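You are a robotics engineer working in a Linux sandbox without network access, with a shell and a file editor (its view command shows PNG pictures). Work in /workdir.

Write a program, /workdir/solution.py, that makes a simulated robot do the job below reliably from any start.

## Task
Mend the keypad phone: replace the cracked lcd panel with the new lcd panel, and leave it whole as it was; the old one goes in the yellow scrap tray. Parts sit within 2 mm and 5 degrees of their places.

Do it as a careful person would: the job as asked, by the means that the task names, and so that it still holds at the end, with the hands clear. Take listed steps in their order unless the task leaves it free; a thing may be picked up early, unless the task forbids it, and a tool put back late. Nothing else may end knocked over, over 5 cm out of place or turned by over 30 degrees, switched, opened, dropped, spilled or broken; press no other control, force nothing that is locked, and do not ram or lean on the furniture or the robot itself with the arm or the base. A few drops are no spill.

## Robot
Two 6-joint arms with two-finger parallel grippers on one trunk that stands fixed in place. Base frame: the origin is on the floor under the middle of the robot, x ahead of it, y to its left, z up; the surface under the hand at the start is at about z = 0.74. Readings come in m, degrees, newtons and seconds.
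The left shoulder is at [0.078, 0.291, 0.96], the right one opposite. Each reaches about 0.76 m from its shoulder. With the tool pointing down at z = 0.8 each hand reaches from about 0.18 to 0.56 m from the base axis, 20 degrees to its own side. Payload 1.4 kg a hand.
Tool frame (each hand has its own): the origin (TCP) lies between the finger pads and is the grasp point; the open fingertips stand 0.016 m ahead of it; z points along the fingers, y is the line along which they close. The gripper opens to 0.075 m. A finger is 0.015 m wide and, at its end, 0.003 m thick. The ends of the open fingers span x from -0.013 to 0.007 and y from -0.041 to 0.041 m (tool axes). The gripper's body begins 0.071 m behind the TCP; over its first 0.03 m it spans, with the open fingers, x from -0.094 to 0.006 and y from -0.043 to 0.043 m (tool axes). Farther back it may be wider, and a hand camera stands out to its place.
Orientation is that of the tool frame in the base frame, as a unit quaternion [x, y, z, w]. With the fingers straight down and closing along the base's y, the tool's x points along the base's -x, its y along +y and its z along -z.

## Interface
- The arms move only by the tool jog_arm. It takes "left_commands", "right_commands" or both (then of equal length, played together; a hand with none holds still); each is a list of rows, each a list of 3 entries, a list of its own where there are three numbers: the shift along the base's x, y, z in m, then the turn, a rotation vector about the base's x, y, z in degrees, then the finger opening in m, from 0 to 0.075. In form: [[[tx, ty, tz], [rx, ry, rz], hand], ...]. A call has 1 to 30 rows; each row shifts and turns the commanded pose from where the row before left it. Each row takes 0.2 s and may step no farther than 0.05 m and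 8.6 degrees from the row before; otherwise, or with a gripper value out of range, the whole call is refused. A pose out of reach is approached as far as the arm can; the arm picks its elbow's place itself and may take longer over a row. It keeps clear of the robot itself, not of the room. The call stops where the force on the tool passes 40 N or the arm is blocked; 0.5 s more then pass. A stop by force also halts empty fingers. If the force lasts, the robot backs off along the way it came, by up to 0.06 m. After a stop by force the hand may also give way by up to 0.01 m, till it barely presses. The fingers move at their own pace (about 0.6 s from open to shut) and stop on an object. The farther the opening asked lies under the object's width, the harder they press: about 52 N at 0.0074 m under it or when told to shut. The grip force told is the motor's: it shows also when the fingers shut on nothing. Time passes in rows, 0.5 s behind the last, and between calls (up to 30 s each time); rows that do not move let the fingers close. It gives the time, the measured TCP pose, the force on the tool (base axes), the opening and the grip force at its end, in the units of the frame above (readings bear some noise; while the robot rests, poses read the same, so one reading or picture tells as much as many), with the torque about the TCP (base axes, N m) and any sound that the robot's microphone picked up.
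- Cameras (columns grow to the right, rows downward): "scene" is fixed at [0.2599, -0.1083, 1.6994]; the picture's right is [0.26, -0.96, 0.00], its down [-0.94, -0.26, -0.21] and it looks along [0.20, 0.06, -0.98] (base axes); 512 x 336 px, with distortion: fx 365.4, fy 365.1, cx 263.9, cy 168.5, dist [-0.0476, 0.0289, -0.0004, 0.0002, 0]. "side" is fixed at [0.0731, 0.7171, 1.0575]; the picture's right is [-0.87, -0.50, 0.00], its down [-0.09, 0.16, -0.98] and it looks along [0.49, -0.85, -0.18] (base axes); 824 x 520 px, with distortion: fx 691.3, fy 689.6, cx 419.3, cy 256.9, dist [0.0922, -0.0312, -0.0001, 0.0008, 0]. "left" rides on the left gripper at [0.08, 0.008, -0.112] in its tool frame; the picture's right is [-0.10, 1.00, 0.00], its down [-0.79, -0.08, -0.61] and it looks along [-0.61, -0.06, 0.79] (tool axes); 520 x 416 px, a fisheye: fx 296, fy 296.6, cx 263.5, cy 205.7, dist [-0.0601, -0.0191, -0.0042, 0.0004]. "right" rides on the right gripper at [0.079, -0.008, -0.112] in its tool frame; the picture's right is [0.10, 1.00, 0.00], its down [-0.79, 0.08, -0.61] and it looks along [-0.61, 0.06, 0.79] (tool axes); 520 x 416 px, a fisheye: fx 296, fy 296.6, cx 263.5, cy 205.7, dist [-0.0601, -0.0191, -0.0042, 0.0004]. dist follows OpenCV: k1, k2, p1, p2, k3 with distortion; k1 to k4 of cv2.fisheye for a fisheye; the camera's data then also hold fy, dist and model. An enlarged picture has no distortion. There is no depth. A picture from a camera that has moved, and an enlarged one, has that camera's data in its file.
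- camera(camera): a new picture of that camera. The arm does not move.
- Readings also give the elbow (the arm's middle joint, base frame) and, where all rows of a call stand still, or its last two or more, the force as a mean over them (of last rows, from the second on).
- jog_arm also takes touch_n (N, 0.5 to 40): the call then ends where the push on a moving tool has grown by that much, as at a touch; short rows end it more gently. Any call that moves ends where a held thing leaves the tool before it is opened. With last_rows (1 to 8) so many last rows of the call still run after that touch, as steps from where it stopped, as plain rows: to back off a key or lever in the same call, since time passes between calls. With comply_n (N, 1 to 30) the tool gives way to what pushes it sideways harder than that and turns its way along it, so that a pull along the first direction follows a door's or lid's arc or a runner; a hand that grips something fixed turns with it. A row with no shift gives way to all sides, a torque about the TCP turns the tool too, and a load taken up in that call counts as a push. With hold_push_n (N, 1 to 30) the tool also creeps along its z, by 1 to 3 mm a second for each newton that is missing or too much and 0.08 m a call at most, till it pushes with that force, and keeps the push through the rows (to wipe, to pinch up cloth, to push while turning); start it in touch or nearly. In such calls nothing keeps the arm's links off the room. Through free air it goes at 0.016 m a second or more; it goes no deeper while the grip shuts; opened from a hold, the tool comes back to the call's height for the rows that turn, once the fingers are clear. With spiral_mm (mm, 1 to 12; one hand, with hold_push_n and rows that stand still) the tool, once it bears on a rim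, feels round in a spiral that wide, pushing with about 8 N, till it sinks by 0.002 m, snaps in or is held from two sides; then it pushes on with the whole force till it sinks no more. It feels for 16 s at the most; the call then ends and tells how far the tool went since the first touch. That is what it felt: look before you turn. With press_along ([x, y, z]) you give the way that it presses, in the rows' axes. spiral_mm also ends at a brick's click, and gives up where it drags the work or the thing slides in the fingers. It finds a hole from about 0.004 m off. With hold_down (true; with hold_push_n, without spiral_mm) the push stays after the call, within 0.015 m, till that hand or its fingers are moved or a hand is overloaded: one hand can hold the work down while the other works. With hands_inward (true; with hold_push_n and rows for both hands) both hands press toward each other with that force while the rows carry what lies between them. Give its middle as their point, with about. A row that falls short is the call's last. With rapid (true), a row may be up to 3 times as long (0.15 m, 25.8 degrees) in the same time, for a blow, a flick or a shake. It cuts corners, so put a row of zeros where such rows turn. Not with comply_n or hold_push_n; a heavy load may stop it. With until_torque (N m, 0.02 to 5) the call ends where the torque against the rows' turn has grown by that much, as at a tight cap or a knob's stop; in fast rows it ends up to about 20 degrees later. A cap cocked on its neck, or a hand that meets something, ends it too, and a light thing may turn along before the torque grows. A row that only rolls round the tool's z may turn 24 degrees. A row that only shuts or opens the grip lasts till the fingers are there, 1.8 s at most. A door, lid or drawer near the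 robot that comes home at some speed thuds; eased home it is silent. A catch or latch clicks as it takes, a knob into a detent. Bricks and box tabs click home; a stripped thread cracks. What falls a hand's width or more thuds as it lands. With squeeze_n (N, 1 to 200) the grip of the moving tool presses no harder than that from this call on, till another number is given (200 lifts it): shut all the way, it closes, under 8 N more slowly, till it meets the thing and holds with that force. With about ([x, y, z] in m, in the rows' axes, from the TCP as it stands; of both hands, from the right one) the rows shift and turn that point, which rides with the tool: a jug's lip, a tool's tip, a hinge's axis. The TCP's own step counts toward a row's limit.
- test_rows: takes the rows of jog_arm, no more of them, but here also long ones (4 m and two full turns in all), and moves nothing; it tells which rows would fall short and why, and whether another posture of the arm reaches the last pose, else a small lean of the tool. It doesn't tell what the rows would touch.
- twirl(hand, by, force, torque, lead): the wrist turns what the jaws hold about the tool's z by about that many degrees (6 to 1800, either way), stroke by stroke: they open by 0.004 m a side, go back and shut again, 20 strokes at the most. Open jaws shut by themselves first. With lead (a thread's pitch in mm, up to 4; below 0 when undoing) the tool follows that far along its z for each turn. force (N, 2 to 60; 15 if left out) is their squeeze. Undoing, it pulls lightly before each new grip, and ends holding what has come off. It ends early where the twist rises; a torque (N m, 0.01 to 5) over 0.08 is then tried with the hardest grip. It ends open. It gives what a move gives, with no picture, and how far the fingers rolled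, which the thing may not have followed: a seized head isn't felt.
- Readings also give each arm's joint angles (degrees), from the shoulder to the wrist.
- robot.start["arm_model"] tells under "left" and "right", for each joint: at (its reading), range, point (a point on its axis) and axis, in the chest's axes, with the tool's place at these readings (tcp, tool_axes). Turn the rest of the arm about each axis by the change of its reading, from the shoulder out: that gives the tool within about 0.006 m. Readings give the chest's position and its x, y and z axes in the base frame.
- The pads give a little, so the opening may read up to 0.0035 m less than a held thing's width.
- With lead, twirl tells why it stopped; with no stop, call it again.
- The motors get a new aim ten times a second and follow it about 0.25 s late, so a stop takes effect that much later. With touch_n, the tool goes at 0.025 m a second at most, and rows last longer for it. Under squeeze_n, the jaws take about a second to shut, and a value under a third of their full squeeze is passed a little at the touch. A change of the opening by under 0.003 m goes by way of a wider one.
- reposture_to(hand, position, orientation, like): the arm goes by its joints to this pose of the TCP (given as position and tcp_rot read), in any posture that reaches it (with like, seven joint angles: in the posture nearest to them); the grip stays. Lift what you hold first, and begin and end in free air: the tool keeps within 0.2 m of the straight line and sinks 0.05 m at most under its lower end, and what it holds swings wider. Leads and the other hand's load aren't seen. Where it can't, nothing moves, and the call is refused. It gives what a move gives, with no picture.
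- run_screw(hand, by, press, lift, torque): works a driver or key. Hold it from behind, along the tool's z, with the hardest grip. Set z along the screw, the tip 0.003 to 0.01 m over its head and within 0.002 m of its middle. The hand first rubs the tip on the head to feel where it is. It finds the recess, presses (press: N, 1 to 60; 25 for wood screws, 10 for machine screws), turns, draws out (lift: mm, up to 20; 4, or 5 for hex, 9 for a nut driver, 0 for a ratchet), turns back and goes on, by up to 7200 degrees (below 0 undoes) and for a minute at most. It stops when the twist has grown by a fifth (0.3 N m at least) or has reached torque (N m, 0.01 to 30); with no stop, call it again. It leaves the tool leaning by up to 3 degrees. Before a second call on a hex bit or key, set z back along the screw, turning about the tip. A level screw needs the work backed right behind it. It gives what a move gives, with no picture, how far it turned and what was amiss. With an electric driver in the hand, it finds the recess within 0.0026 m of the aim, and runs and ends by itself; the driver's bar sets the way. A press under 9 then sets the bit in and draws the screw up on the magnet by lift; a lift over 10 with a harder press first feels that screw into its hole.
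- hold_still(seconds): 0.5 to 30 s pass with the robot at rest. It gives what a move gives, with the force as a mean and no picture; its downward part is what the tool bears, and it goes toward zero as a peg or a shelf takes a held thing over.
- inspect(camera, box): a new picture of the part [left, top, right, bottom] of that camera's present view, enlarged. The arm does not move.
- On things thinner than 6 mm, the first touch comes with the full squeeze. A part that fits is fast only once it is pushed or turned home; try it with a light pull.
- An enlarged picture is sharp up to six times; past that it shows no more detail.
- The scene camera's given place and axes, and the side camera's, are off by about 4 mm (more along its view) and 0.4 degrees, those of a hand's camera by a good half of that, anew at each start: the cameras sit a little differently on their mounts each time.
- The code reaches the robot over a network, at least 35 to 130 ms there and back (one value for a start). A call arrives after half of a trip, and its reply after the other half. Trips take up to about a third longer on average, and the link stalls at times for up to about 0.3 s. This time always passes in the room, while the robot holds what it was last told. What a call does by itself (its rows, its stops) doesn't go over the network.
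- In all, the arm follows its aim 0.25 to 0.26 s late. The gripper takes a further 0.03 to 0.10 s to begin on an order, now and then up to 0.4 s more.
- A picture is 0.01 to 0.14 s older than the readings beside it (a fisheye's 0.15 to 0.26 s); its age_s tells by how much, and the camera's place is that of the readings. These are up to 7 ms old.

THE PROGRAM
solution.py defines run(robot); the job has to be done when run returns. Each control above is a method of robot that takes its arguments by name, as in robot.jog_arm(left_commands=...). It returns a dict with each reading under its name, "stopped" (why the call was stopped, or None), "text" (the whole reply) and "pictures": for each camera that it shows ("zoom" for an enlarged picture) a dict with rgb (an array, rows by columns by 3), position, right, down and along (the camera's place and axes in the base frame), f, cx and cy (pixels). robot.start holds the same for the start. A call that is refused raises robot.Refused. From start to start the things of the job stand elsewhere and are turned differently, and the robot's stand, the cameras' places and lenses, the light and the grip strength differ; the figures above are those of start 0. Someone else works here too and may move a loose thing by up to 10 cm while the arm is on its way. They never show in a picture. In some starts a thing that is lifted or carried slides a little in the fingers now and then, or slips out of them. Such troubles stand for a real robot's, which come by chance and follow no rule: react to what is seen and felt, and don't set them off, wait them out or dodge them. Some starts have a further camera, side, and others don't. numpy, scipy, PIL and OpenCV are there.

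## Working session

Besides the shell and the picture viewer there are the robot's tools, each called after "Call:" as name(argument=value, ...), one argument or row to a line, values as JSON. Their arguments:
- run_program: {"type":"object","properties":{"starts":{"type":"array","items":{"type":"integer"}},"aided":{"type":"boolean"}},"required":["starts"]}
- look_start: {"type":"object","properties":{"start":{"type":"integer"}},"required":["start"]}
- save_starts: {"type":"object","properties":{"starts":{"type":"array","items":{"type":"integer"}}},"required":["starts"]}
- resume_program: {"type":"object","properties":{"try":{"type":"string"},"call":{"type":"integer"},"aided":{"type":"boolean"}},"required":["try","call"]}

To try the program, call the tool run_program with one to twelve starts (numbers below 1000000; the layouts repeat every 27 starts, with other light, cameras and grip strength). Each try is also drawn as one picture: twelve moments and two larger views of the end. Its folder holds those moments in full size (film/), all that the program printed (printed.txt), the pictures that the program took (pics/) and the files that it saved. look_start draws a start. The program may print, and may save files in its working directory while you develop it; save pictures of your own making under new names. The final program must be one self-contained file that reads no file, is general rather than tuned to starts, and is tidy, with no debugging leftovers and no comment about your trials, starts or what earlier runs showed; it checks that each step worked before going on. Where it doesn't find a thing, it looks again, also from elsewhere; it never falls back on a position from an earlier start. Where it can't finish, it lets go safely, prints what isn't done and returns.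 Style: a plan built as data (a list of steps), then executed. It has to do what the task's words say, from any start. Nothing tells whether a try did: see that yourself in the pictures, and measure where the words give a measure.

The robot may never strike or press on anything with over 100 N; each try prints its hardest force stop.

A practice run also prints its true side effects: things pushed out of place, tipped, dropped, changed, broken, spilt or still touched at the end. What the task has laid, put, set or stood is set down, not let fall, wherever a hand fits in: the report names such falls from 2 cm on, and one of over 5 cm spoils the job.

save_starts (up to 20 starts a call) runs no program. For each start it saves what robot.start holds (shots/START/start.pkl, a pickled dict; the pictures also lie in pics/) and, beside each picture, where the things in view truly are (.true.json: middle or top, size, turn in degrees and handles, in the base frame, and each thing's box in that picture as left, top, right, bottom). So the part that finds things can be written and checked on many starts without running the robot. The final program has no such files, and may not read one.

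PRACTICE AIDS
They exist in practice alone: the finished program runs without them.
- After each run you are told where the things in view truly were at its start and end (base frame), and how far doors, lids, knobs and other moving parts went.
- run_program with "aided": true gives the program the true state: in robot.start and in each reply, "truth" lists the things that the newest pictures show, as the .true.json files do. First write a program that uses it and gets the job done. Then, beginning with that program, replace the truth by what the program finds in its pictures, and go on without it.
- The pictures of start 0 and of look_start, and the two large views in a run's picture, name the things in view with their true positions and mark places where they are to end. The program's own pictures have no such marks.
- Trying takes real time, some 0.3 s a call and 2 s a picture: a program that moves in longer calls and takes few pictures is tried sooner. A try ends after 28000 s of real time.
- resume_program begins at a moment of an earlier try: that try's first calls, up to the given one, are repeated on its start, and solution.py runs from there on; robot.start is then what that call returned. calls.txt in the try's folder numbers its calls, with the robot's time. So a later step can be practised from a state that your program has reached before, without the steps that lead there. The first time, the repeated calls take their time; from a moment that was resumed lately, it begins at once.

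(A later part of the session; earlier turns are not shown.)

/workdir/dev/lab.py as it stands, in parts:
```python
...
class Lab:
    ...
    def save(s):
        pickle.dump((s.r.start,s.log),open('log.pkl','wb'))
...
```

Call:
run_program(
  starts=[120,121,122,123,124,125,126,127,128,129,130,131],
)

```text
start 120: the program ran to its end; ended at 398 s after 269 calls; force stops 0; side effects: none; picture: runs/081_start120/film.png
truly, at the start (base frame, m): new lcd panel middle [0.47, -0.089, 0.742], turned -102.0 degrees; front housing middle [0.53, 0.142, 0.768], turned -90.0 degrees; rear housing middle [0.53, 0.142, 0.772], turned -90.0 degrees; red back cover middle [0.53, 0.142, 0.777], turned -90.0 degrees; scrap tray top [0.604, -0.053, 0.744], turned -97.0 degrees; purple cell middle [0.455, -0.183, 0.772], turned 98.0 degrees; purple cell middle [0.455, -0.233, 0.772], turned 145.0 degrees; purple cell middle [0.505, -0.183, 0.772], turned -90.0 degrees; purple cell middle [0.455, -0.283, 0.772], turned -168.0 degrees; purple cell middle [0.505, -0.233, 0.772], turned -43.0 degrees; purple cell middle [0.505, -0.283, 0.772], turned 4.0 degrees; purple cell middle [0.455, -0.333, 0.772], turned -121.0 degrees; purple cell middle [0.505, -0.333, 0.772], turned 51.0 degrees; yellow scrap tray middle [0.604, -0.053, 0.752], turned -97.0 degrees; blue control board middle [0.59, -0.258, 0.755], turned -92.0 degrees
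truly, at the end (base frame, m): new lcd panel middle [0.53, 0.118, 0.767], turned -90.0 degrees; front housing middle [0.53, 0.142, 0.768], turned -90.0 degrees; rear housing middle [0.53, 0.142, 0.772], turned -90.0 degrees; red back cover middle [0.53, 0.142, 0.777], turned -90.0 degrees; cracked lcd panel middle [0.596, -0.061, 0.746], turned 116.0 degrees; scrap tray top [0.604, -0.053, 0.744], turned -97.0 degrees; purple cell middle [0.455, -0.333, 0.772], turned -121.0 degrees; purple cell middle [0.455, -0.283, 0.772], turned -168.0 degrees; power bank base middle [0.515, -0.453, 0.794], turned -90.0 degrees; purple cell middle [0.505, -0.333, 0.772], turned 51.0 degrees; purple cell middle [0.455, -0.233, 0.772], turned 145.0 degrees; purple cell middle [0.505, -0.283, 0.772], turned 4.0 degrees; purple cell middle [0.455, -0.183, 0.772], turned 98.0 degrees; purple cell middle [0.505, -0.233, 0.772], turned -43.0 degrees
put the cracked panel in the scrap tray: the cracked panel is not where it was
The new panel is in, the phone is shut and the cracked panel lies in the scrap tray.

start 121: the program ran to its end; ended at 420 s after 295 calls; force stops 0; side effects: none; picture: runs/081_start121/film.png
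truly, at the start (base frame, m): new lcd panel middle [0.506, -0.023, 0.742], turned -77.0 degrees; front housing middle [0.53, 0.143, 0.768], turned -90.0 degrees; rear housing middle [0.53, 0.143, 0.772], turned -90.0 degrees; red back cover middle [0.53, 0.143, 0.777], turned -90.0 degrees; scrap tray top [0.624, -0.035, 0.744], turned -63.0 degrees; purple cell middle [0.455, -0.183, 0.772], turned 98.0 degrees; purple cell middle [0.455, -0.233, 0.772], turned 145.0 degrees; purple cell middle [0.505, -0.182, 0.772], turned -90.0 degrees; purple cell middle [0.455, -0.282, 0.772], turned -168.0 degrees; purple cell middle [0.505, -0.233, 0.772], turned -43.0 degrees; purple cell middle [0.505, -0.282, 0.772], turned 4.0 degrees; purple cell middle [0.455, -0.333, 0.772], turned -121.0 degrees; purple cell middle [0.505, -0.333, 0.772], turned 51.0 degrees; yellow scrap tray middle [0.624, -0.035, 0.752], turned -63.0 degrees; blue control board middle [0.59, -0.257, 0.755], turned -92.0 degrees
truly, at the end (base frame, m): new lcd panel middle [0.53, 0.118, 0.767], turned -90.0 degrees; front housing middle [0.53, 0.143, 0.768], turned -90.0 degrees; rear housing middle [0.53, 0.143, 0.772], turned -90.0 degrees; red back cover middle [0.53, 0.143, 0.777], turned -90.0 degrees; cracked lcd panel middle [0.619, -0.04, 0.746], turned 115.0 degrees; scrap tray top [0.624, -0.035, 0.744], turned -63.0 degrees; purple cell middle [0.455, -0.333, 0.772], turned -121.0 degrees; purple cell middle [0.455, -0.282, 0.772], turned -168.0 degrees; purple cell middle [0.505, -0.333, 0.772], turned 51.0 degrees; power bank base middle [0.515, -0.453, 0.794], turned -90.0 degrees; purple cell middle [0.455, -0.233, 0.772], turned 145.0 degrees; purple cell middle [0.505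, -0.282, 0.772], turned 4.0 degrees; purple cell middle [0.455, -0.183, 0.772], turned 98.0 degrees; purple cell middle [0.505, -0.233, 0.772], turned -43.0 degrees
The new panel is in, the phone is shut and the cracked panel lies in the scrap tray.

start 122: the program ran to its end; ended at 857 s after 623 calls; force stops 0; side effects: none; picture: runs/081_start122/film.png
truly, at the start (base frame, m): new lcd panel middle [0.448, -0.047, 0.742], turned -57.0 degrees; front housing middle [0.53, 0.042, 0.768], turned -90.0 degrees; rear housing middle [0.53, 0.042, 0.772], turned -90.0 degrees; red back cover middle [0.53, 0.042, 0.777], turned -90.0 degrees; scrap tray top [0.575, -0.107, 0.744], turned -96.0 degrees; purple cell middle [0.455, -0.283, 0.772], turned 98.0 degrees; purple cell middle [0.505, -0.283, 0.772], turned -90.0 degrees; purple cell middle [0.455, -0.333, 0.772], turned 145.0 degrees; purple cell middle [0.505, -0.333, 0.772], turned -43.0 degrees; yellow scrap tray middle [0.575, -0.107, 0.752], turned -96.0 degrees; purple cell middle [0.455, -0.383, 0.772], turned -168.0 degrees; purple cell middle [0.505, -0.383, 0.772], turned 4.0 degrees; purple cell middle [0.455, -0.433, 0.772], turned -121.0 degrees; purple cell middle [0.505, -0.433, 0.772], turned 51.0 degrees; blue control board middle [0.59, -0.358, 0.755], turned -92.0 degrees
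truly, at the end (base frame, m): new lcd panel middle [0.53, 0.018, 0.767], turned -90.0 degrees; front housing middle [0.53, 0.042, 0.768], turned -90.0 degrees; rear housing middle [0.53, 0.042, 0.772], turned -90.0 degrees; red back cover middle [0.53, 0.042, 0.777], turned -90.0 degrees; cracked lcd panel middle [0.569, -0.115, 0.746], turned -160.0 degrees; scrap tray top [0.575, -0.107, 0.744], turned -96.0 degrees; purple cell middle [0.455, -0.433, 0.772], turned -121.0 degrees; purple cell middle [0.455, -0.383, 0.772], turned -168.0 degrees; purple cell middle [0.455, -0.333, 0.772], turned 145.0 degrees; purple cell middle [0.505, -0.433, 0.772], turned 51.0 degrees; purple cell middle [0.455, -0.283, 0.772], turned 98.0 degrees; purple cell middle [0.505, -0.383, 0.772], turned 4.0 degrees; purple cell middle [0.505, -0.333, 0.772], turned -43.0 degrees; power bank base middle [0.515, -0.553, 0.794], turned -90.0 degrees; purple cell middle [0.505, -0.283, 0.772], turned -90.0 degrees
put the cracked panel in the scrap tray: the right arm was stopped: stopped in row 19 (right hand): the held thing left the tool; the commanded pose is now the measured one
put the cracked panel in the scrap tray: the right arm was stopped: stopped in row 16 (right hand): the held thing left the tool; the commanded pose is now the measured one
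fit the new panel: the new panel is not where it was
fit the new panel: the left hand found nothing to bear on
snap the rear housing on: the left arm was stopped: stopped in row 16 (left hand): the held thing left the tool; the commanded pose is now the measured one
The new panel is in, the phone is shut and the cracked panel lies in the scrap tray.

start 123: the program ran to its end; ended at 458 s after 337 calls; force stops 0; side effects: none; picture: runs/081_start123/film.png
truly, at the start (base frame, m): new lcd panel middle [0.442, 0.072, 0.742], turned -106.0 degrees; front housing middle [0.53, 0.142, 0.768], turned -90.0 degrees; rear housing middle [0.53, 0.142, 0.772], turned -90.0 degrees; red back cover middle [0.53, 0.142, 0.777], turned -90.0 degrees; scrap tray top [0.646, 0.013, 0.744], turned -92.0 degrees; purple cell middle [0.455, -0.183, 0.772], turned 98.0 degrees; purple cell middle [0.455, -0.233, 0.772], turned 145.0 degrees; purple cell middle [0.505, -0.183, 0.772], turned -90.0 degrees; purple cell middle [0.505, -0.233, 0.772], turned -43.0 degrees; purple cell middle [0.455, -0.283, 0.772], turned -168.0 degrees; purple cell middle [0.505, -0.283, 0.772], turned 4.0 degrees; purple cell middle [0.455, -0.333, 0.772], turned -121.0 degrees; purple cell middle [0.505, -0.333, 0.772], turned 51.0 degrees; blue control board middle [0.59, -0.258, 0.755], turned -92.0 degrees; yellow scrap tray middle [0.646, 0.013, 0.752], turned -92.0 degrees; grey top plate middle [0.68, -0.258, 0.752], turned -88.0 degrees
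truly, at the end (base frame, m): new lcd panel middle [0.53, 0.119, 0.767], turned -90.0 degrees; front housing middle [0.53, 0.142, 0.768], turned -90.0 degrees; rear housing middle [0.53, 0.142, 0.772], turned -90.0 degrees; red back cover middle [0.53, 0.142, 0.777], turned -90.0 degrees; cracked lcd panel middle [0.654, 0.014, 0.746], turned 154.0 degrees; scrap tray top [0.646, 0.013, 0.744], turned -92.0 degrees; purple cell middle [0.455, -0.333, 0.772], turned -121.0 degrees; purple cell middle [0.455, -0.283, 0.772], turned -168.0 degrees; power bank base middle [0.515, -0.453, 0.794], turned -90.0 degrees; purple cell middle [0.505, -0.333, 0.772], turned 51.0 degrees; purple cell middle [0.455, -0.233, 0.772], turned 145.0 degrees; purple cell middle [0.505, -0.283, 0.772], turned 4.0 degrees; purple cell middle [0.455, -0.183, 0.772], turned 98.0 degrees; purple cell middle [0.505, -0.233, 0.772], turned -43.0 degrees
put the cracked panel in the scrap tray: the left arm was stopped: stopped in row 11 (left hand): the held thing left the tool; the commanded pose is now the measured one
The new panel is in, the phone is shut and the cracked panel lies in the scrap tray.

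start 124: the program ran to its end; ended at 631 s after 513 calls; force stops 0; side effects: none; picture: runs/081_start124/film.png
truly, at the start (base frame, m): new lcd panel middle [0.43, -0.149, 0.742], turned -105.0 degrees; front housing middle [0.53, 0.042, 0.768], turned -90.0 degrees; rear housing middle [0.53, 0.042, 0.772], turned -90.0 degrees; red back cover middle [0.53, 0.042, 0.777], turned -90.0 degrees; scrap tray top [0.571, -0.118, 0.744], turned -65.0 degrees; purple cell middle [0.455, -0.283, 0.772], turned 98.0 degrees; purple cell middle [0.505, -0.283, 0.772], turned -90.0 degrees; purple cell middle [0.455, -0.333, 0.772], turned 145.0 degrees; yellow scrap tray middle [0.571, -0.118, 0.752], turned -65.0 degrees; purple cell middle [0.505, -0.333, 0.772], turned -43.0 degrees; purple cell middle [0.455, -0.383, 0.772], turned -168.0 degrees; purple cell middle [0.505, -0.383, 0.772], turned 4.0 degrees; purple cell middle [0.455, -0.433, 0.772], turned -121.0 degrees; purple cell middle [0.505, -0.433, 0.772], turned 51.0 degrees; blue control board middle [0.59, -0.358, 0.755], turned -92.0 degrees
truly, at the end (base frame, m): new lcd panel middle [0.53, 0.018, 0.767], turned -91.0 degrees; front housing middle [0.53, 0.042, 0.768], turned -90.0 degrees; rear housing middle [0.53, 0.042, 0.772], turned -90.0 degrees; red back cover middle [0.53, 0.042, 0.777], turned -90.0 degrees; cracked lcd panel middle [0.567, -0.118, 0.746], turned -159.0 degrees; scrap tray top [0.571, -0.118, 0.744], turned -65.0 degrees; purple cell middle [0.455, -0.433, 0.772], turned -121.0 degrees; purple cell middle [0.455, -0.383, 0.772], turned -168.0 degrees; purple cell middle [0.455, -0.333, 0.772], turned 145.0 degrees; purple cell middle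 [0.505, -0.433, 0.772], turned 51.0 degrees; purple cell middle [0.455, -0.283, 0.772], turned 98.0 degrees; purple cell middle [0.505, -0.383, 0.772], turned 4.0 degrees; purple cell middle [0.505, -0.333, 0.772], turned -43.0 degrees; power bank base middle [0.515, -0.553, 0.794], turned -90.0 degrees; purple cell middle [0.505, -0.283, 0.772], turned -90.0 degrees
The new panel is in, the phone is shut and the cracked panel lies in the scrap tray.

start 125: the program ran to its end; ended at 597 s after 433 calls; force stops 0; side effects: none; picture: runs/081_start125/film.png
truly, at the start (base frame, m): new lcd panel middle [0.437, -0.04, 0.742], turned -60.0 degrees; front housing middle [0.53, 0.042, 0.768], turned -90.0 degrees; rear housing middle [0.53, 0.042, 0.772], turned -90.0 degrees; red back cover middle [0.53, 0.042, 0.777], turned -90.0 degrees; scrap tray top [0.612, -0.168, 0.744], turned -79.0 degrees; purple cell middle [0.455, -0.283, 0.772], turned 98.0 degrees; purple cell middle [0.455, -0.333, 0.772], turned 145.0 degrees; purple cell middle [0.505, -0.283, 0.772], turned -90.0 degrees; purple cell middle [0.505, -0.333, 0.772], turned -43.0 degrees; purple cell middle [0.455, -0.383, 0.772], turned -168.0 degrees; purple cell middle [0.505, -0.383, 0.772], turned 4.0 degrees; purple cell middle [0.455, -0.433, 0.772], turned -121.0 degrees; yellow scrap tray middle [0.612, -0.168, 0.752], turned -79.0 degrees; purple cell middle [0.505, -0.433, 0.772], turned 51.0 degrees; blue control board middle [0.59, -0.358, 0.755], turned -92.0 degrees
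truly, at the end (base frame, m): new lcd panel middle [0.53, 0.018, 0.767], turned -90.0 degrees; front housing middle [0.53, 0.042, 0.768], turned -90.0 degrees; rear housing middle [0.53, 0.042, 0.772], turned -90.0 degrees; red back cover middle [0.53, 0.042, 0.777], turned -90.0 degrees; cracked lcd panel middle [0.607, -0.169, 0.746], turned -167.0 degrees; scrap tray top [0.612, -0.168, 0.744], turned -79.0 degrees; purple cell middle [0.455, -0.433, 0.772], turned -121.0 degrees; purple cell middle [0.455, -0.383, 0.772], turned -168.0 degrees; purple cell middle [0.455, -0.333, 0.772], turned 145.0 degrees; purple cell middle [0.505, -0.433, 0.772], turned 51.0 degrees; purple cell middle [0.455, -0.283, 0.772], turned 98.0 degrees; purple cell middle [0.505, -0.383, 0.772], turned 4.0 degrees; purple cell middle [0.505, -0.333, 0.772], turned -43.0 degrees; power bank base middle [0.515, -0.553, 0.794], turned -90.0 degrees; purple cell middle [0.505, -0.283, 0.772], turned -90.0 degrees
fit the new panel: the new panel does not go into its seat
The new panel is in, the phone is shut and the cracked panel lies in the scrap tray.

start 126: the program ran to its end; ended at 429 s after 291 calls; force stops 0; side effects: none; picture: runs/081_start126/film.png
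truly, at the start (base frame, m): new lcd panel middle [0.609, -0.138, 0.742], turned -80.0 degrees; front housing middle [0.53, 0.042, 0.768], turned -90.0 degrees; rear housing middle [0.53, 0.042, 0.772], turned -90.0 degrees; red back cover middle [0.53, 0.042, 0.777], turned -90.0 degrees; scrap tray top [0.369, 0.008, 0.744], turned 17.0 degrees; yellow scrap tray middle [0.369, 0.008, 0.752], turned 17.0 degrees; purple cell middle [0.455, -0.283, 0.772], turned 98.0 degrees; purple cell middle [0.455, -0.333, 0.772], turned 145.0 degrees; purple cell middle [0.505, -0.283, 0.772], turned -90.0 degrees; purple cell middle [0.505, -0.333, 0.772], turned -43.0 degrees; purple cell middle [0.455, -0.383, 0.772], turned -168.0 degrees; purple cell middle [0.505, -0.383, 0.772], turned 4.0 degrees; purple cell middle [0.455, -0.433, 0.772], turned -121.0 degrees; purple cell middle [0.505, -0.433, 0.772], turned 51.0 degrees; blue control board middle [0.59, -0.358, 0.755], turned -92.0 degrees
truly, at the end (base frame, m): new lcd panel middle [0.53, 0.018, 0.767], turned -90.0 degrees; front housing middle [0.53, 0.042, 0.768], turned -90.0 degrees; rear housing middle [0.53, 0.042, 0.772], turned -90.0 degrees; red back cover middle [0.53, 0.042, 0.777], turned -90.0 degrees; cracked lcd panel middle [0.362, 0.008, 0.746], turned 136.0 degrees; scrap tray top [0.369, 0.008, 0.744], turned 17.0 degrees; purple cell middle [0.455, -0.433, 0.772], turned -121.0 degrees; purple cell middle [0.455, -0.383, 0.772], turned -168.0 degrees; purple cell middle [0.455, -0.333, 0.772], turned 145.0 degrees; purple cell middle [0.505, -0.433, 0.772], turned 51.0 degrees; purple cell middle [0.455, -0.283, 0.772], turned 98.0 degrees; purple cell middle [0.505, -0.383, 0.772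], turned 4.0 degrees; purple cell middle [0.505, -0.333, 0.772], turned -43.0 degrees; power bank base middle [0.515, -0.553, 0.794], turned -90.0 degrees; purple cell middle [0.505, -0.283, 0.772], turned -90.0 degrees
take off the cover: the cover lies badly for that grip
The new panel is in, the phone is shut and the cracked panel lies in the scrap tray.

start 127: the program ran to its end; ended at 435 s after 307 calls; force stops 0; side effects: none; picture: runs/081_start127/film.png
truly, at the start (base frame, m): new lcd panel middle [0.41, -0.064, 0.742], turned -101.0 degrees; front housing middle [0.53, 0.042, 0.768], turned -90.0 degrees; rear housing middle [0.53, 0.042, 0.772], turned -90.0 degrees; red back cover middle [0.53, 0.042, 0.777], turned -90.0 degrees; scrap tray top [0.595, -0.143, 0.744], turned -108.0 degrees; purple cell middle [0.455, -0.283, 0.772], turned 98.0 degrees; purple cell middle [0.455, -0.333, 0.772], turned 145.0 degrees; purple cell middle [0.505, -0.283, 0.772], turned -90.0 degrees; purple cell middle [0.505, -0.333, 0.772], turned -43.0 degrees; purple cell middle [0.455, -0.383, 0.772], turned -168.0 degrees; purple cell middle [0.505, -0.383, 0.772], turned 4.0 degrees; purple cell middle [0.455, -0.433, 0.772], turned -121.0 degrees; yellow scrap tray middle [0.595, -0.143, 0.752], turned -108.0 degrees; purple cell middle [0.505, -0.433, 0.772], turned 51.0 degrees; blue control board middle [0.59, -0.358, 0.755], turned -92.0 degrees
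truly, at the end (base frame, m): new lcd panel middle [0.53, 0.018, 0.767], turned -90.0 degrees; front housing middle [0.53, 0.042, 0.768], turned -90.0 degrees; rear housing middle [0.53, 0.042, 0.772], turned -90.0 degrees; red back cover middle [0.53, 0.042, 0.777], turned -90.0 degrees; cracked lcd panel middle [0.588, -0.149, 0.746], turned -164.0 degrees; scrap tray top [0.595, -0.143, 0.744], turned -108.0 degrees; purple cell middle [0.455, -0.433, 0.772], turned -121.0 degrees; purple cell middle [0.455, -0.383, 0.772], turned -168.0 degrees; purple cell middle [0.455, -0.333, 0.772], turned 145.0 degrees; purple cell middle [0.505, -0.433, 0.772], turned 51.0 degrees; purple cell middle [0.455, -0.283, 0.772], turned 98.0 degrees; purple cell middle [0.505, -0.383, 0.772], turned 4.0 degrees; purple cell middle [0.505, -0.333, 0.772], turned -43.0 degrees; power bank base middle [0.515, -0.553, 0.794], turned -90.0 degrees; purple cell middle [0.505, -0.283, 0.772], turned -90.0 degrees
take off the cover: the left arm was stopped: stopped in row 5 (left hand): the held thing left the tool; the commanded pose is now the measured one
The new panel is in, the phone is shut and the cracked panel lies in the scrap tray.

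start 128: the program ran to its end; ended at 534 s after 401 calls; force stops 0; side effects: none; picture: runs/081_start128/film.png
truly, at the start (base frame, m): new lcd panel middle [0.42, -0.043, 0.742], turned -91.0 degrees; front housing middle [0.53, 0.042, 0.768], turned -90.0 degrees; rear housing middle [0.53, 0.042, 0.772], turned -90.0 degrees; red back cover middle [0.53, 0.042, 0.777], turned -90.0 degrees; scrap tray top [0.575, -0.122, 0.744], turned 118.0 degrees; purple cell middle [0.455, -0.283, 0.772], turned 98.0 degrees; purple cell middle [0.455, -0.333, 0.772], turned 145.0 degrees; purple cell middle [0.505, -0.283, 0.772], turned -90.0 degrees; purple cell middle [0.505, -0.333, 0.772], turned -43.0 degrees; purple cell middle [0.455, -0.383, 0.772], turned -168.0 degrees; purple cell middle [0.505, -0.383, 0.772], turned 4.0 degrees; yellow scrap tray middle [0.575, -0.122, 0.752], turned 118.0 degrees; purple cell middle [0.455, -0.433, 0.772], turned -121.0 degrees; purple cell middle [0.505, -0.433, 0.772], turned 51.0 degrees; blue control board middle [0.59, -0.358, 0.755], turned -92.0 degrees; grey top plate middle [0.68, -0.358, 0.752], turned -88.0 degrees
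truly, at the end (base frame, m): new lcd panel middle [0.53, 0.018, 0.767], turned -90.0 degrees; front housing middle [0.53, 0.042, 0.768], turned -90.0 degrees; rear housing middle [0.53, 0.042, 0.772], turned -90.0 degrees; red back cover middle [0.53, 0.042, 0.777], turned -90.0 degrees; cracked lcd panel middle [0.566, -0.125, 0.746], turned -161.0 degrees; scrap tray top [0.575, -0.122, 0.744], turned 118.0 degrees; purple cell middle [0.455, -0.433, 0.772], turned -121.0 degrees; purple cell middle [0.455, -0.383, 0.772], turned -168.0 degrees; purple cell middle [0.455, -0.333, 0.772], turned 145.0 degrees; purple cell middle [0.505, -0.433, 0.772], turned 51.0 degrees; purple cell middle [0.455, -0.283, 0.772], turned 98.0 degrees; purple cell middle [0.505, -0.383, 0.772], turned 4.0 degrees; purple cell middle [0.505, -0.333, 0.772], turned -43.0 degrees; power bank base middle [0.515, -0.553, 0.794], turned -90.0 degrees; purple cell middle [0.505, -0.283, 0.772], turned -90.0 degrees
take out the board: the fingers missed the board
The new panel is in, the phone is shut and the cracked panel lies in the scrap tray.

start 129: the program ran to its end; ended at 431 s after 317 calls; force stops 0; side effects: none; picture: runs/081_start129/film.png
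truly, at the start (base frame, m): new lcd panel middle [0.585, -0.036, 0.742], turned -111.0 degrees; front housing middle [0.53, 0.093, 0.768], turned -90.0 degrees; rear housing middle [0.53, 0.093, 0.772], turned -90.0 degrees; red back cover middle [0.53, 0.093, 0.777], turned -90.0 degrees; scrap tray top [0.391, 0.053, 0.744], turned 24.0 degrees; yellow scrap tray middle [0.391, 0.053, 0.752], turned 24.0 degrees; purple cell middle [0.455, -0.233, 0.772], turned 98.0 degrees; purple cell middle [0.455, -0.283, 0.772], turned 145.0 degrees; purple cell middle [0.505, -0.232, 0.772], turned -90.0 degrees; purple cell middle [0.505, -0.283, 0.772], turned -43.0 degrees; purple cell middle [0.455, -0.332, 0.772], turned -168.0 degrees; purple cell middle [0.505, -0.332, 0.772], turned 4.0 degrees; purple cell middle [0.455, -0.383, 0.772], turned -121.0 degrees; purple cell middle [0.505, -0.383, 0.772], turned 51.0 degrees
truly, at the end (base frame, m): new lcd panel middle [0.53, 0.068, 0.767], turned -90.0 degrees; front housing middle [0.53, 0.093, 0.768], turned -90.0 degrees; rear housing middle [0.53, 0.093, 0.772], turned -90.0 degrees; red back cover middle [0.53, 0.093, 0.777], turned -90.0 degrees; cracked lcd panel middle [0.382, 0.056, 0.746], turned 142.0 degrees; scrap tray top [0.391, 0.053, 0.744], turned 24.0 degrees; purple cell middle [0.455, -0.383, 0.772], turned -121.0 degrees; purple cell middle [0.455, -0.332, 0.772], turned -168.0 degrees; purple cell middle [0.455, -0.283, 0.772], turned 145.0 degrees; purple cell middle [0.505, -0.383, 0.772], turned 51.0 degrees; power bank base middle [0.515, -0.503, 0.794], turned -90.0 degrees; purple cell middle [0.505, -0.332, 0.772], turned 4.0 degrees; purple cell middle [0.455, -0.233, 0.772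], turned 98.0 degrees; purple cell middle [0.505, -0.283, 0.772], turned -43.0 degrees; purple cell middle [0.505, -0.232, 0.772], turned -90.0 degrees
fit the new panel: the new panel is not where it was
The new panel is in, the phone is shut and the cracked panel lies in the scrap tray.

start 130: the program ran to its end; ended at 382 s after 273 calls; force stops 0; side effects: none; picture: runs/081_start130/film.png
truly, at the start (base frame, m): new lcd panel middle [0.534, -0.025, 0.742], turned -53.0 degrees; front housing middle [0.53, 0.143, 0.768], turned -90.0 degrees; rear housing middle [0.53, 0.143, 0.772], turned -90.0 degrees; red back cover middle [0.53, 0.143, 0.777], turned -90.0 degrees; scrap tray top [0.387, 0.174, 0.744], turned -116.0 degrees; yellow scrap tray middle [0.387, 0.174, 0.752], turned -116.0 degrees; purple cell middle [0.455, -0.183, 0.772], turned 98.0 degrees; purple cell middle [0.455, -0.233, 0.772], turned 145.0 degrees; purple cell middle [0.505, -0.182, 0.772], turned -90.0 degrees; purple cell middle [0.505, -0.233, 0.772], turned -43.0 degrees; purple cell middle [0.455, -0.282, 0.772], turned -168.0 degrees; purple cell middle [0.505, -0.282, 0.772], turned 4.0 degrees; purple cell middle [0.455, -0.333, 0.772], turned -121.0 degrees; purple cell middle [0.505, -0.333, 0.772], turned 51.0 degrees; blue control board middle [0.59, -0.257, 0.755], turned -92.0 degrees
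truly, at the end (base frame, m): new lcd panel middle [0.53, 0.118, 0.767], turned -90.0 degrees; front housing middle [0.53, 0.143, 0.768], turned -90.0 degrees; rear housing middle [0.53, 0.143, 0.772], turned -90.0 degrees; red back cover middle [0.53, 0.143, 0.777], turned -90.0 degrees; cracked lcd panel middle [0.379, 0.173, 0.746], turned 158.0 degrees; scrap tray top [0.386, 0.171, 0.744], turned -116.0 degrees; purple cell middle [0.455, -0.333, 0.772], turned -121.0 degrees; purple cell middle [0.455, -0.282, 0.772], turned -168.0 degrees; power bank base middle [0.515, -0.453, 0.794], turned -90.0 degrees; purple cell middle [0.505, -0.333, 0.772], turned 51.0 degrees; purple cell middle [0.455, -0.233, 0.772], turned 145.0 degrees; purple cell middle [0.505, -0.282, 0.772], turned 4.0 degrees; yellow scrap tray middle [0.386, 0.171, 0.752], turned -116.0 degrees; purple cell middle [0.455, -0.183, 0.772], turned 98.0 degrees; purple cell middle [0.505, -0.233, 0.772], turned -43.0 degrees
The new panel is in, the phone is shut and the cracked panel lies in the scrap tray.

start 131: the program ran to its end; ended at 403 s after 279 calls; force stops 0; side effects: none; picture: runs/081_start131/film.png
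truly, at the start (base frame, m): new lcd panel middle [0.391, 0.052, 0.742], turned -107.0 degrees; front housing middle [0.53, 0.142, 0.768], turned -90.0 degrees; rear housing middle [0.53, 0.142, 0.772], turned -90.0 degrees; red back cover middle [0.53, 0.142, 0.777], turned -90.0 degrees; scrap tray top [0.582, -0.082, 0.744], turned -71.0 degrees; purple cell middle [0.455, -0.183, 0.772], turned 98.0 degrees; purple cell middle [0.455, -0.233, 0.772], turned 145.0 degrees; purple cell middle [0.505, -0.183, 0.772], turned -90.0 degrees; purple cell middle [0.505, -0.233, 0.772], turned -43.0 degrees; purple cell middle [0.455, -0.283, 0.772], turned -168.0 degrees; purple cell middle [0.505, -0.283, 0.772], turned 4.0 degrees; purple cell middle [0.455, -0.333, 0.772], turned -121.0 degrees; yellow scrap tray middle [0.582, -0.082, 0.752], turned -71.0 degrees; purple cell middle [0.505, -0.333, 0.772], turned 51.0 degrees; blue control board middle [0.59, -0.258, 0.755], turned -92.0 degrees; grey top plate middle [0.68, -0.258, 0.752], turned -88.0 degrees
truly, at the end (base frame, m): new lcd panel middle [0.53, 0.118, 0.767], turned -90.0 degrees; front housing middle [0.53, 0.142, 0.768], turned -90.0 degrees; rear housing middle [0.53, 0.142, 0.772], turned -90.0 degrees; red back cover middle [0.53, 0.142, 0.777], turned -90.0 degrees; cracked lcd panel middle [0.577, -0.086, 0.746], turned -158.0 degrees; scrap tray top [0.582, -0.082, 0.744], turned -71.0 degrees; purple cell middle [0.455, -0.333, 0.772], turned -121.0 degrees; purple cell middle [0.455, -0.283, 0.772], turned -168.0 degrees; power bank base middle [0.515, -0.453, 0.794], turned -90.0 degrees; purple cell middle [0.505, -0.333, 0.772], turned 51.0 degrees; purple cell middle [0.455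, -0.233, 0.772], turned 145.0 degrees; purple cell middle [0.505, -0.283, 0.772], turned 4.0 degrees; purple cell middle [0.455, -0.183, 0.772], turned 98.0 degrees; purple cell middle [0.505, -0.233, 0.772], turned -43.0 degrees
The new panel is in, the phone is shut and the cracked panel lies in the scrap tray.
```

View /workdir/runs/081_start122/film.png

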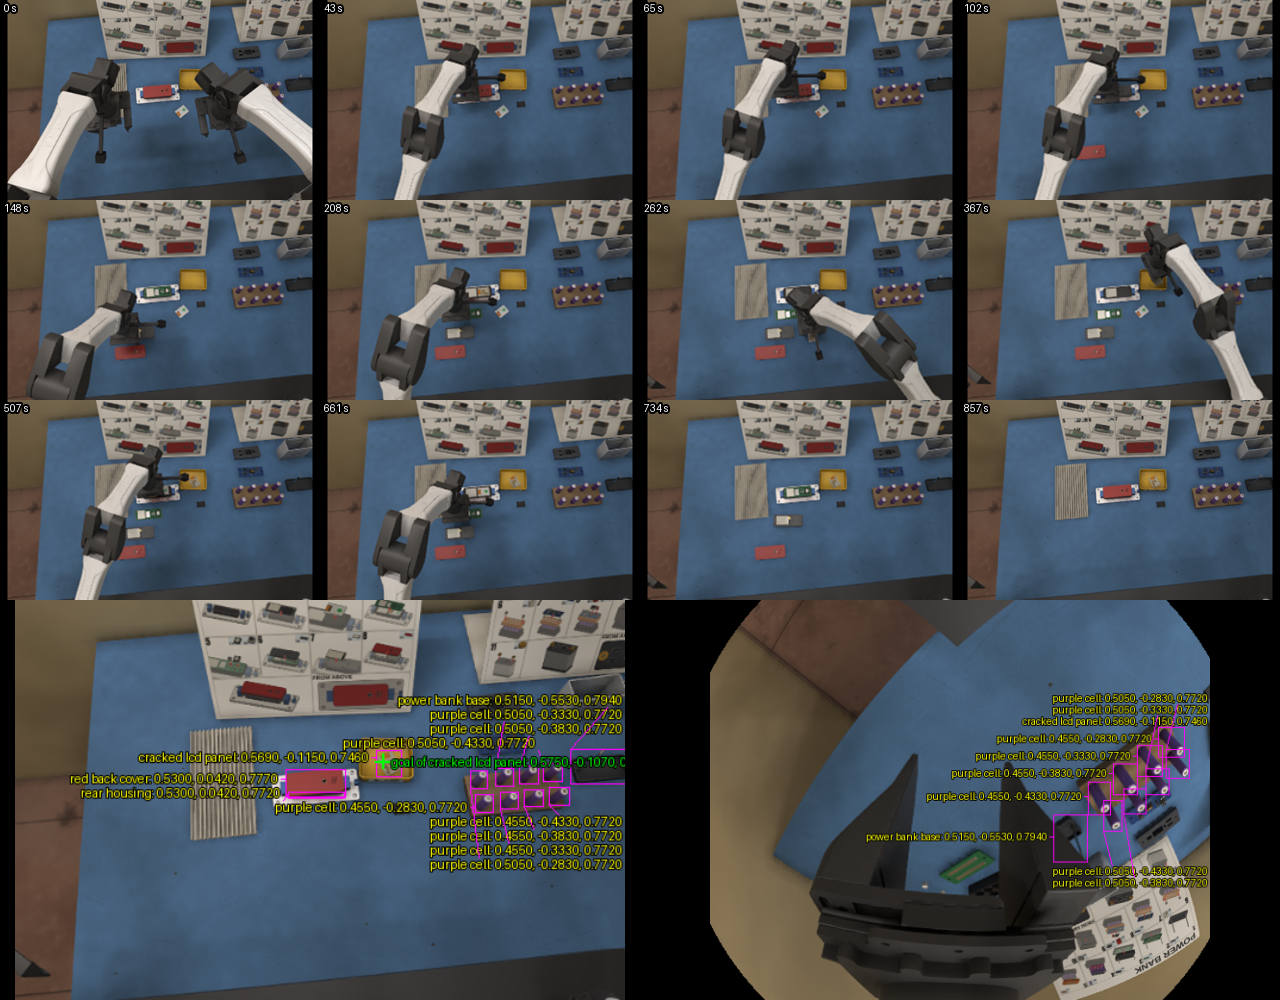

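```bash
cd /workdir; ls runs/081_start122 | head -20; ls runs/081_start122/pics | wc -l; ls runs/081_start122/film; for s in 120 122 123 125 126 127 128 129; do echo "== $s"; cat runs/081_start$s/printed.txt; done; head -5 runs/081_start122/calls.txt
```

```text
calls.txt
film
film.png
pics
printed.txt
solution.py
372
00_0s.png
01_43s.png
02_65s.png
03_102s.png
04_148s.png
05_208s.png
06_262s.png
07_367s.png
08_507s.png
09_661s.png
10_734s.png
11_857s.png
== 120
put the cracked panel in the scrap tray: the cracked panel is not where it was
The new panel is in, the phone is shut and the cracked panel lies in the scrap tray.
== 122
put the cracked panel in the scrap tray: the right arm was stopped: stopped in row 19 (right hand): the held thing left the tool; the commanded pose is now the measured one
put the cracked panel in the scrap tray: the right arm was stopped: stopped in row 16 (right hand): the held thing left the tool; the commanded pose is now the measured one
fit the new panel: the new panel is not where it was
fit the new panel: the left hand found nothing to bear on
snap the rear housing on: the left arm was stopped: stopped in row 16 (left hand): the held thing left the tool; the commanded pose is now the measured one
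The new panel is in, the phone is shut and the cracked panel lies in the scrap tray.
== 123
put the cracked panel in the scrap tray: the left arm was stopped: stopped in row 11 (left hand): the held thing left the tool; the commanded pose is now the measured one
The new panel is in, the phone is shut and the cracked panel lies in the scrap tray.
== 125
fit the new panel: the new panel does not go into its seat
The new panel is in, the phone is shut and the cracked panel lies in the scrap tray.
== 126
take off the cover: the cover lies badly for that grip
The new panel is in, the phone is shut and the cracked panel lies in the scrap tray.
== 127
take off the cover: the left arm was stopped: stopped in row 5 (left hand): the held thing left the tool; the commanded pose is now the measured one
The new panel is in, the phone is shut and the cracked panel lies in the scrap tray.
== 128
take out the board: the fingers missed the board
The new panel is in, the phone is shut and the cracked panel lies in the scrap tray.
== 129
fit the new panel: the new panel is not where it was
The new panel is in, the phone is shut and the cracked panel lies in the scrap tray.
1 3.0 s jog_arm
2 3.4 s inspect
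3 6.8 s jog_arm
4 7.1 s inspect
5 7.3 s inspect
```

```bash
cd /workdir && cat > dev/ends.py <<'E'
import sys,glob,cv2,numpy as np
from PIL import Image
run=sys.argv[1]
ds=sorted(glob.glob(f'/workdir/runs/{run}_start*'))
T=[]
for d in ds:
    f=sorted(glob.glob(d+'/film/*.png'))[-1]
    im=np.array(Image.open(f).convert('RGB'))
    h,w=im.shape[:2]
    c=im[int(h*.2):int(h*.8),int(w*.25):int(w*.8)]
    c=cv2.resize(c,(420,300),interpolation=cv2.INTER_CUBIC)
    cv2.putText(c,d.split('start')[-1],(5,20),0,0.7,(255,255,0),2)
    T.append(c)
while len(T)%4: T.append(np.zeros_like(T[0]))
Image.fromarray(np.vstack([np.hstack(T[i:i+4]) for i in range(0,len(T),4)])).save(f'/workdir/v/ends_{run}.jpg',quality=88)
E
python3 dev/ends.py 081
python3 - <<'E'
from PIL import Image
import numpy as np
a=[Image.open('/workdir/runs/081_start122/film/'+n).convert('RGB') for n in ('04_148s.png','06_262s.png','10_734s.png','11_857s.png')]
print(a[0].size)
w,h=a[0].size
c=[np.array(i.crop((int(w*.3),int(h*.25),int(w*.8),int(h*.85))).resize((640,500),Image.LANCZOS)) for i in a]
Image.fromarray(np.vstack([np.hstack(c[:2]),np.hstack(c[2:])])).save('/workdir/v/s122.jpg',quality=88)
E
```

```text
(640, 400)
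```

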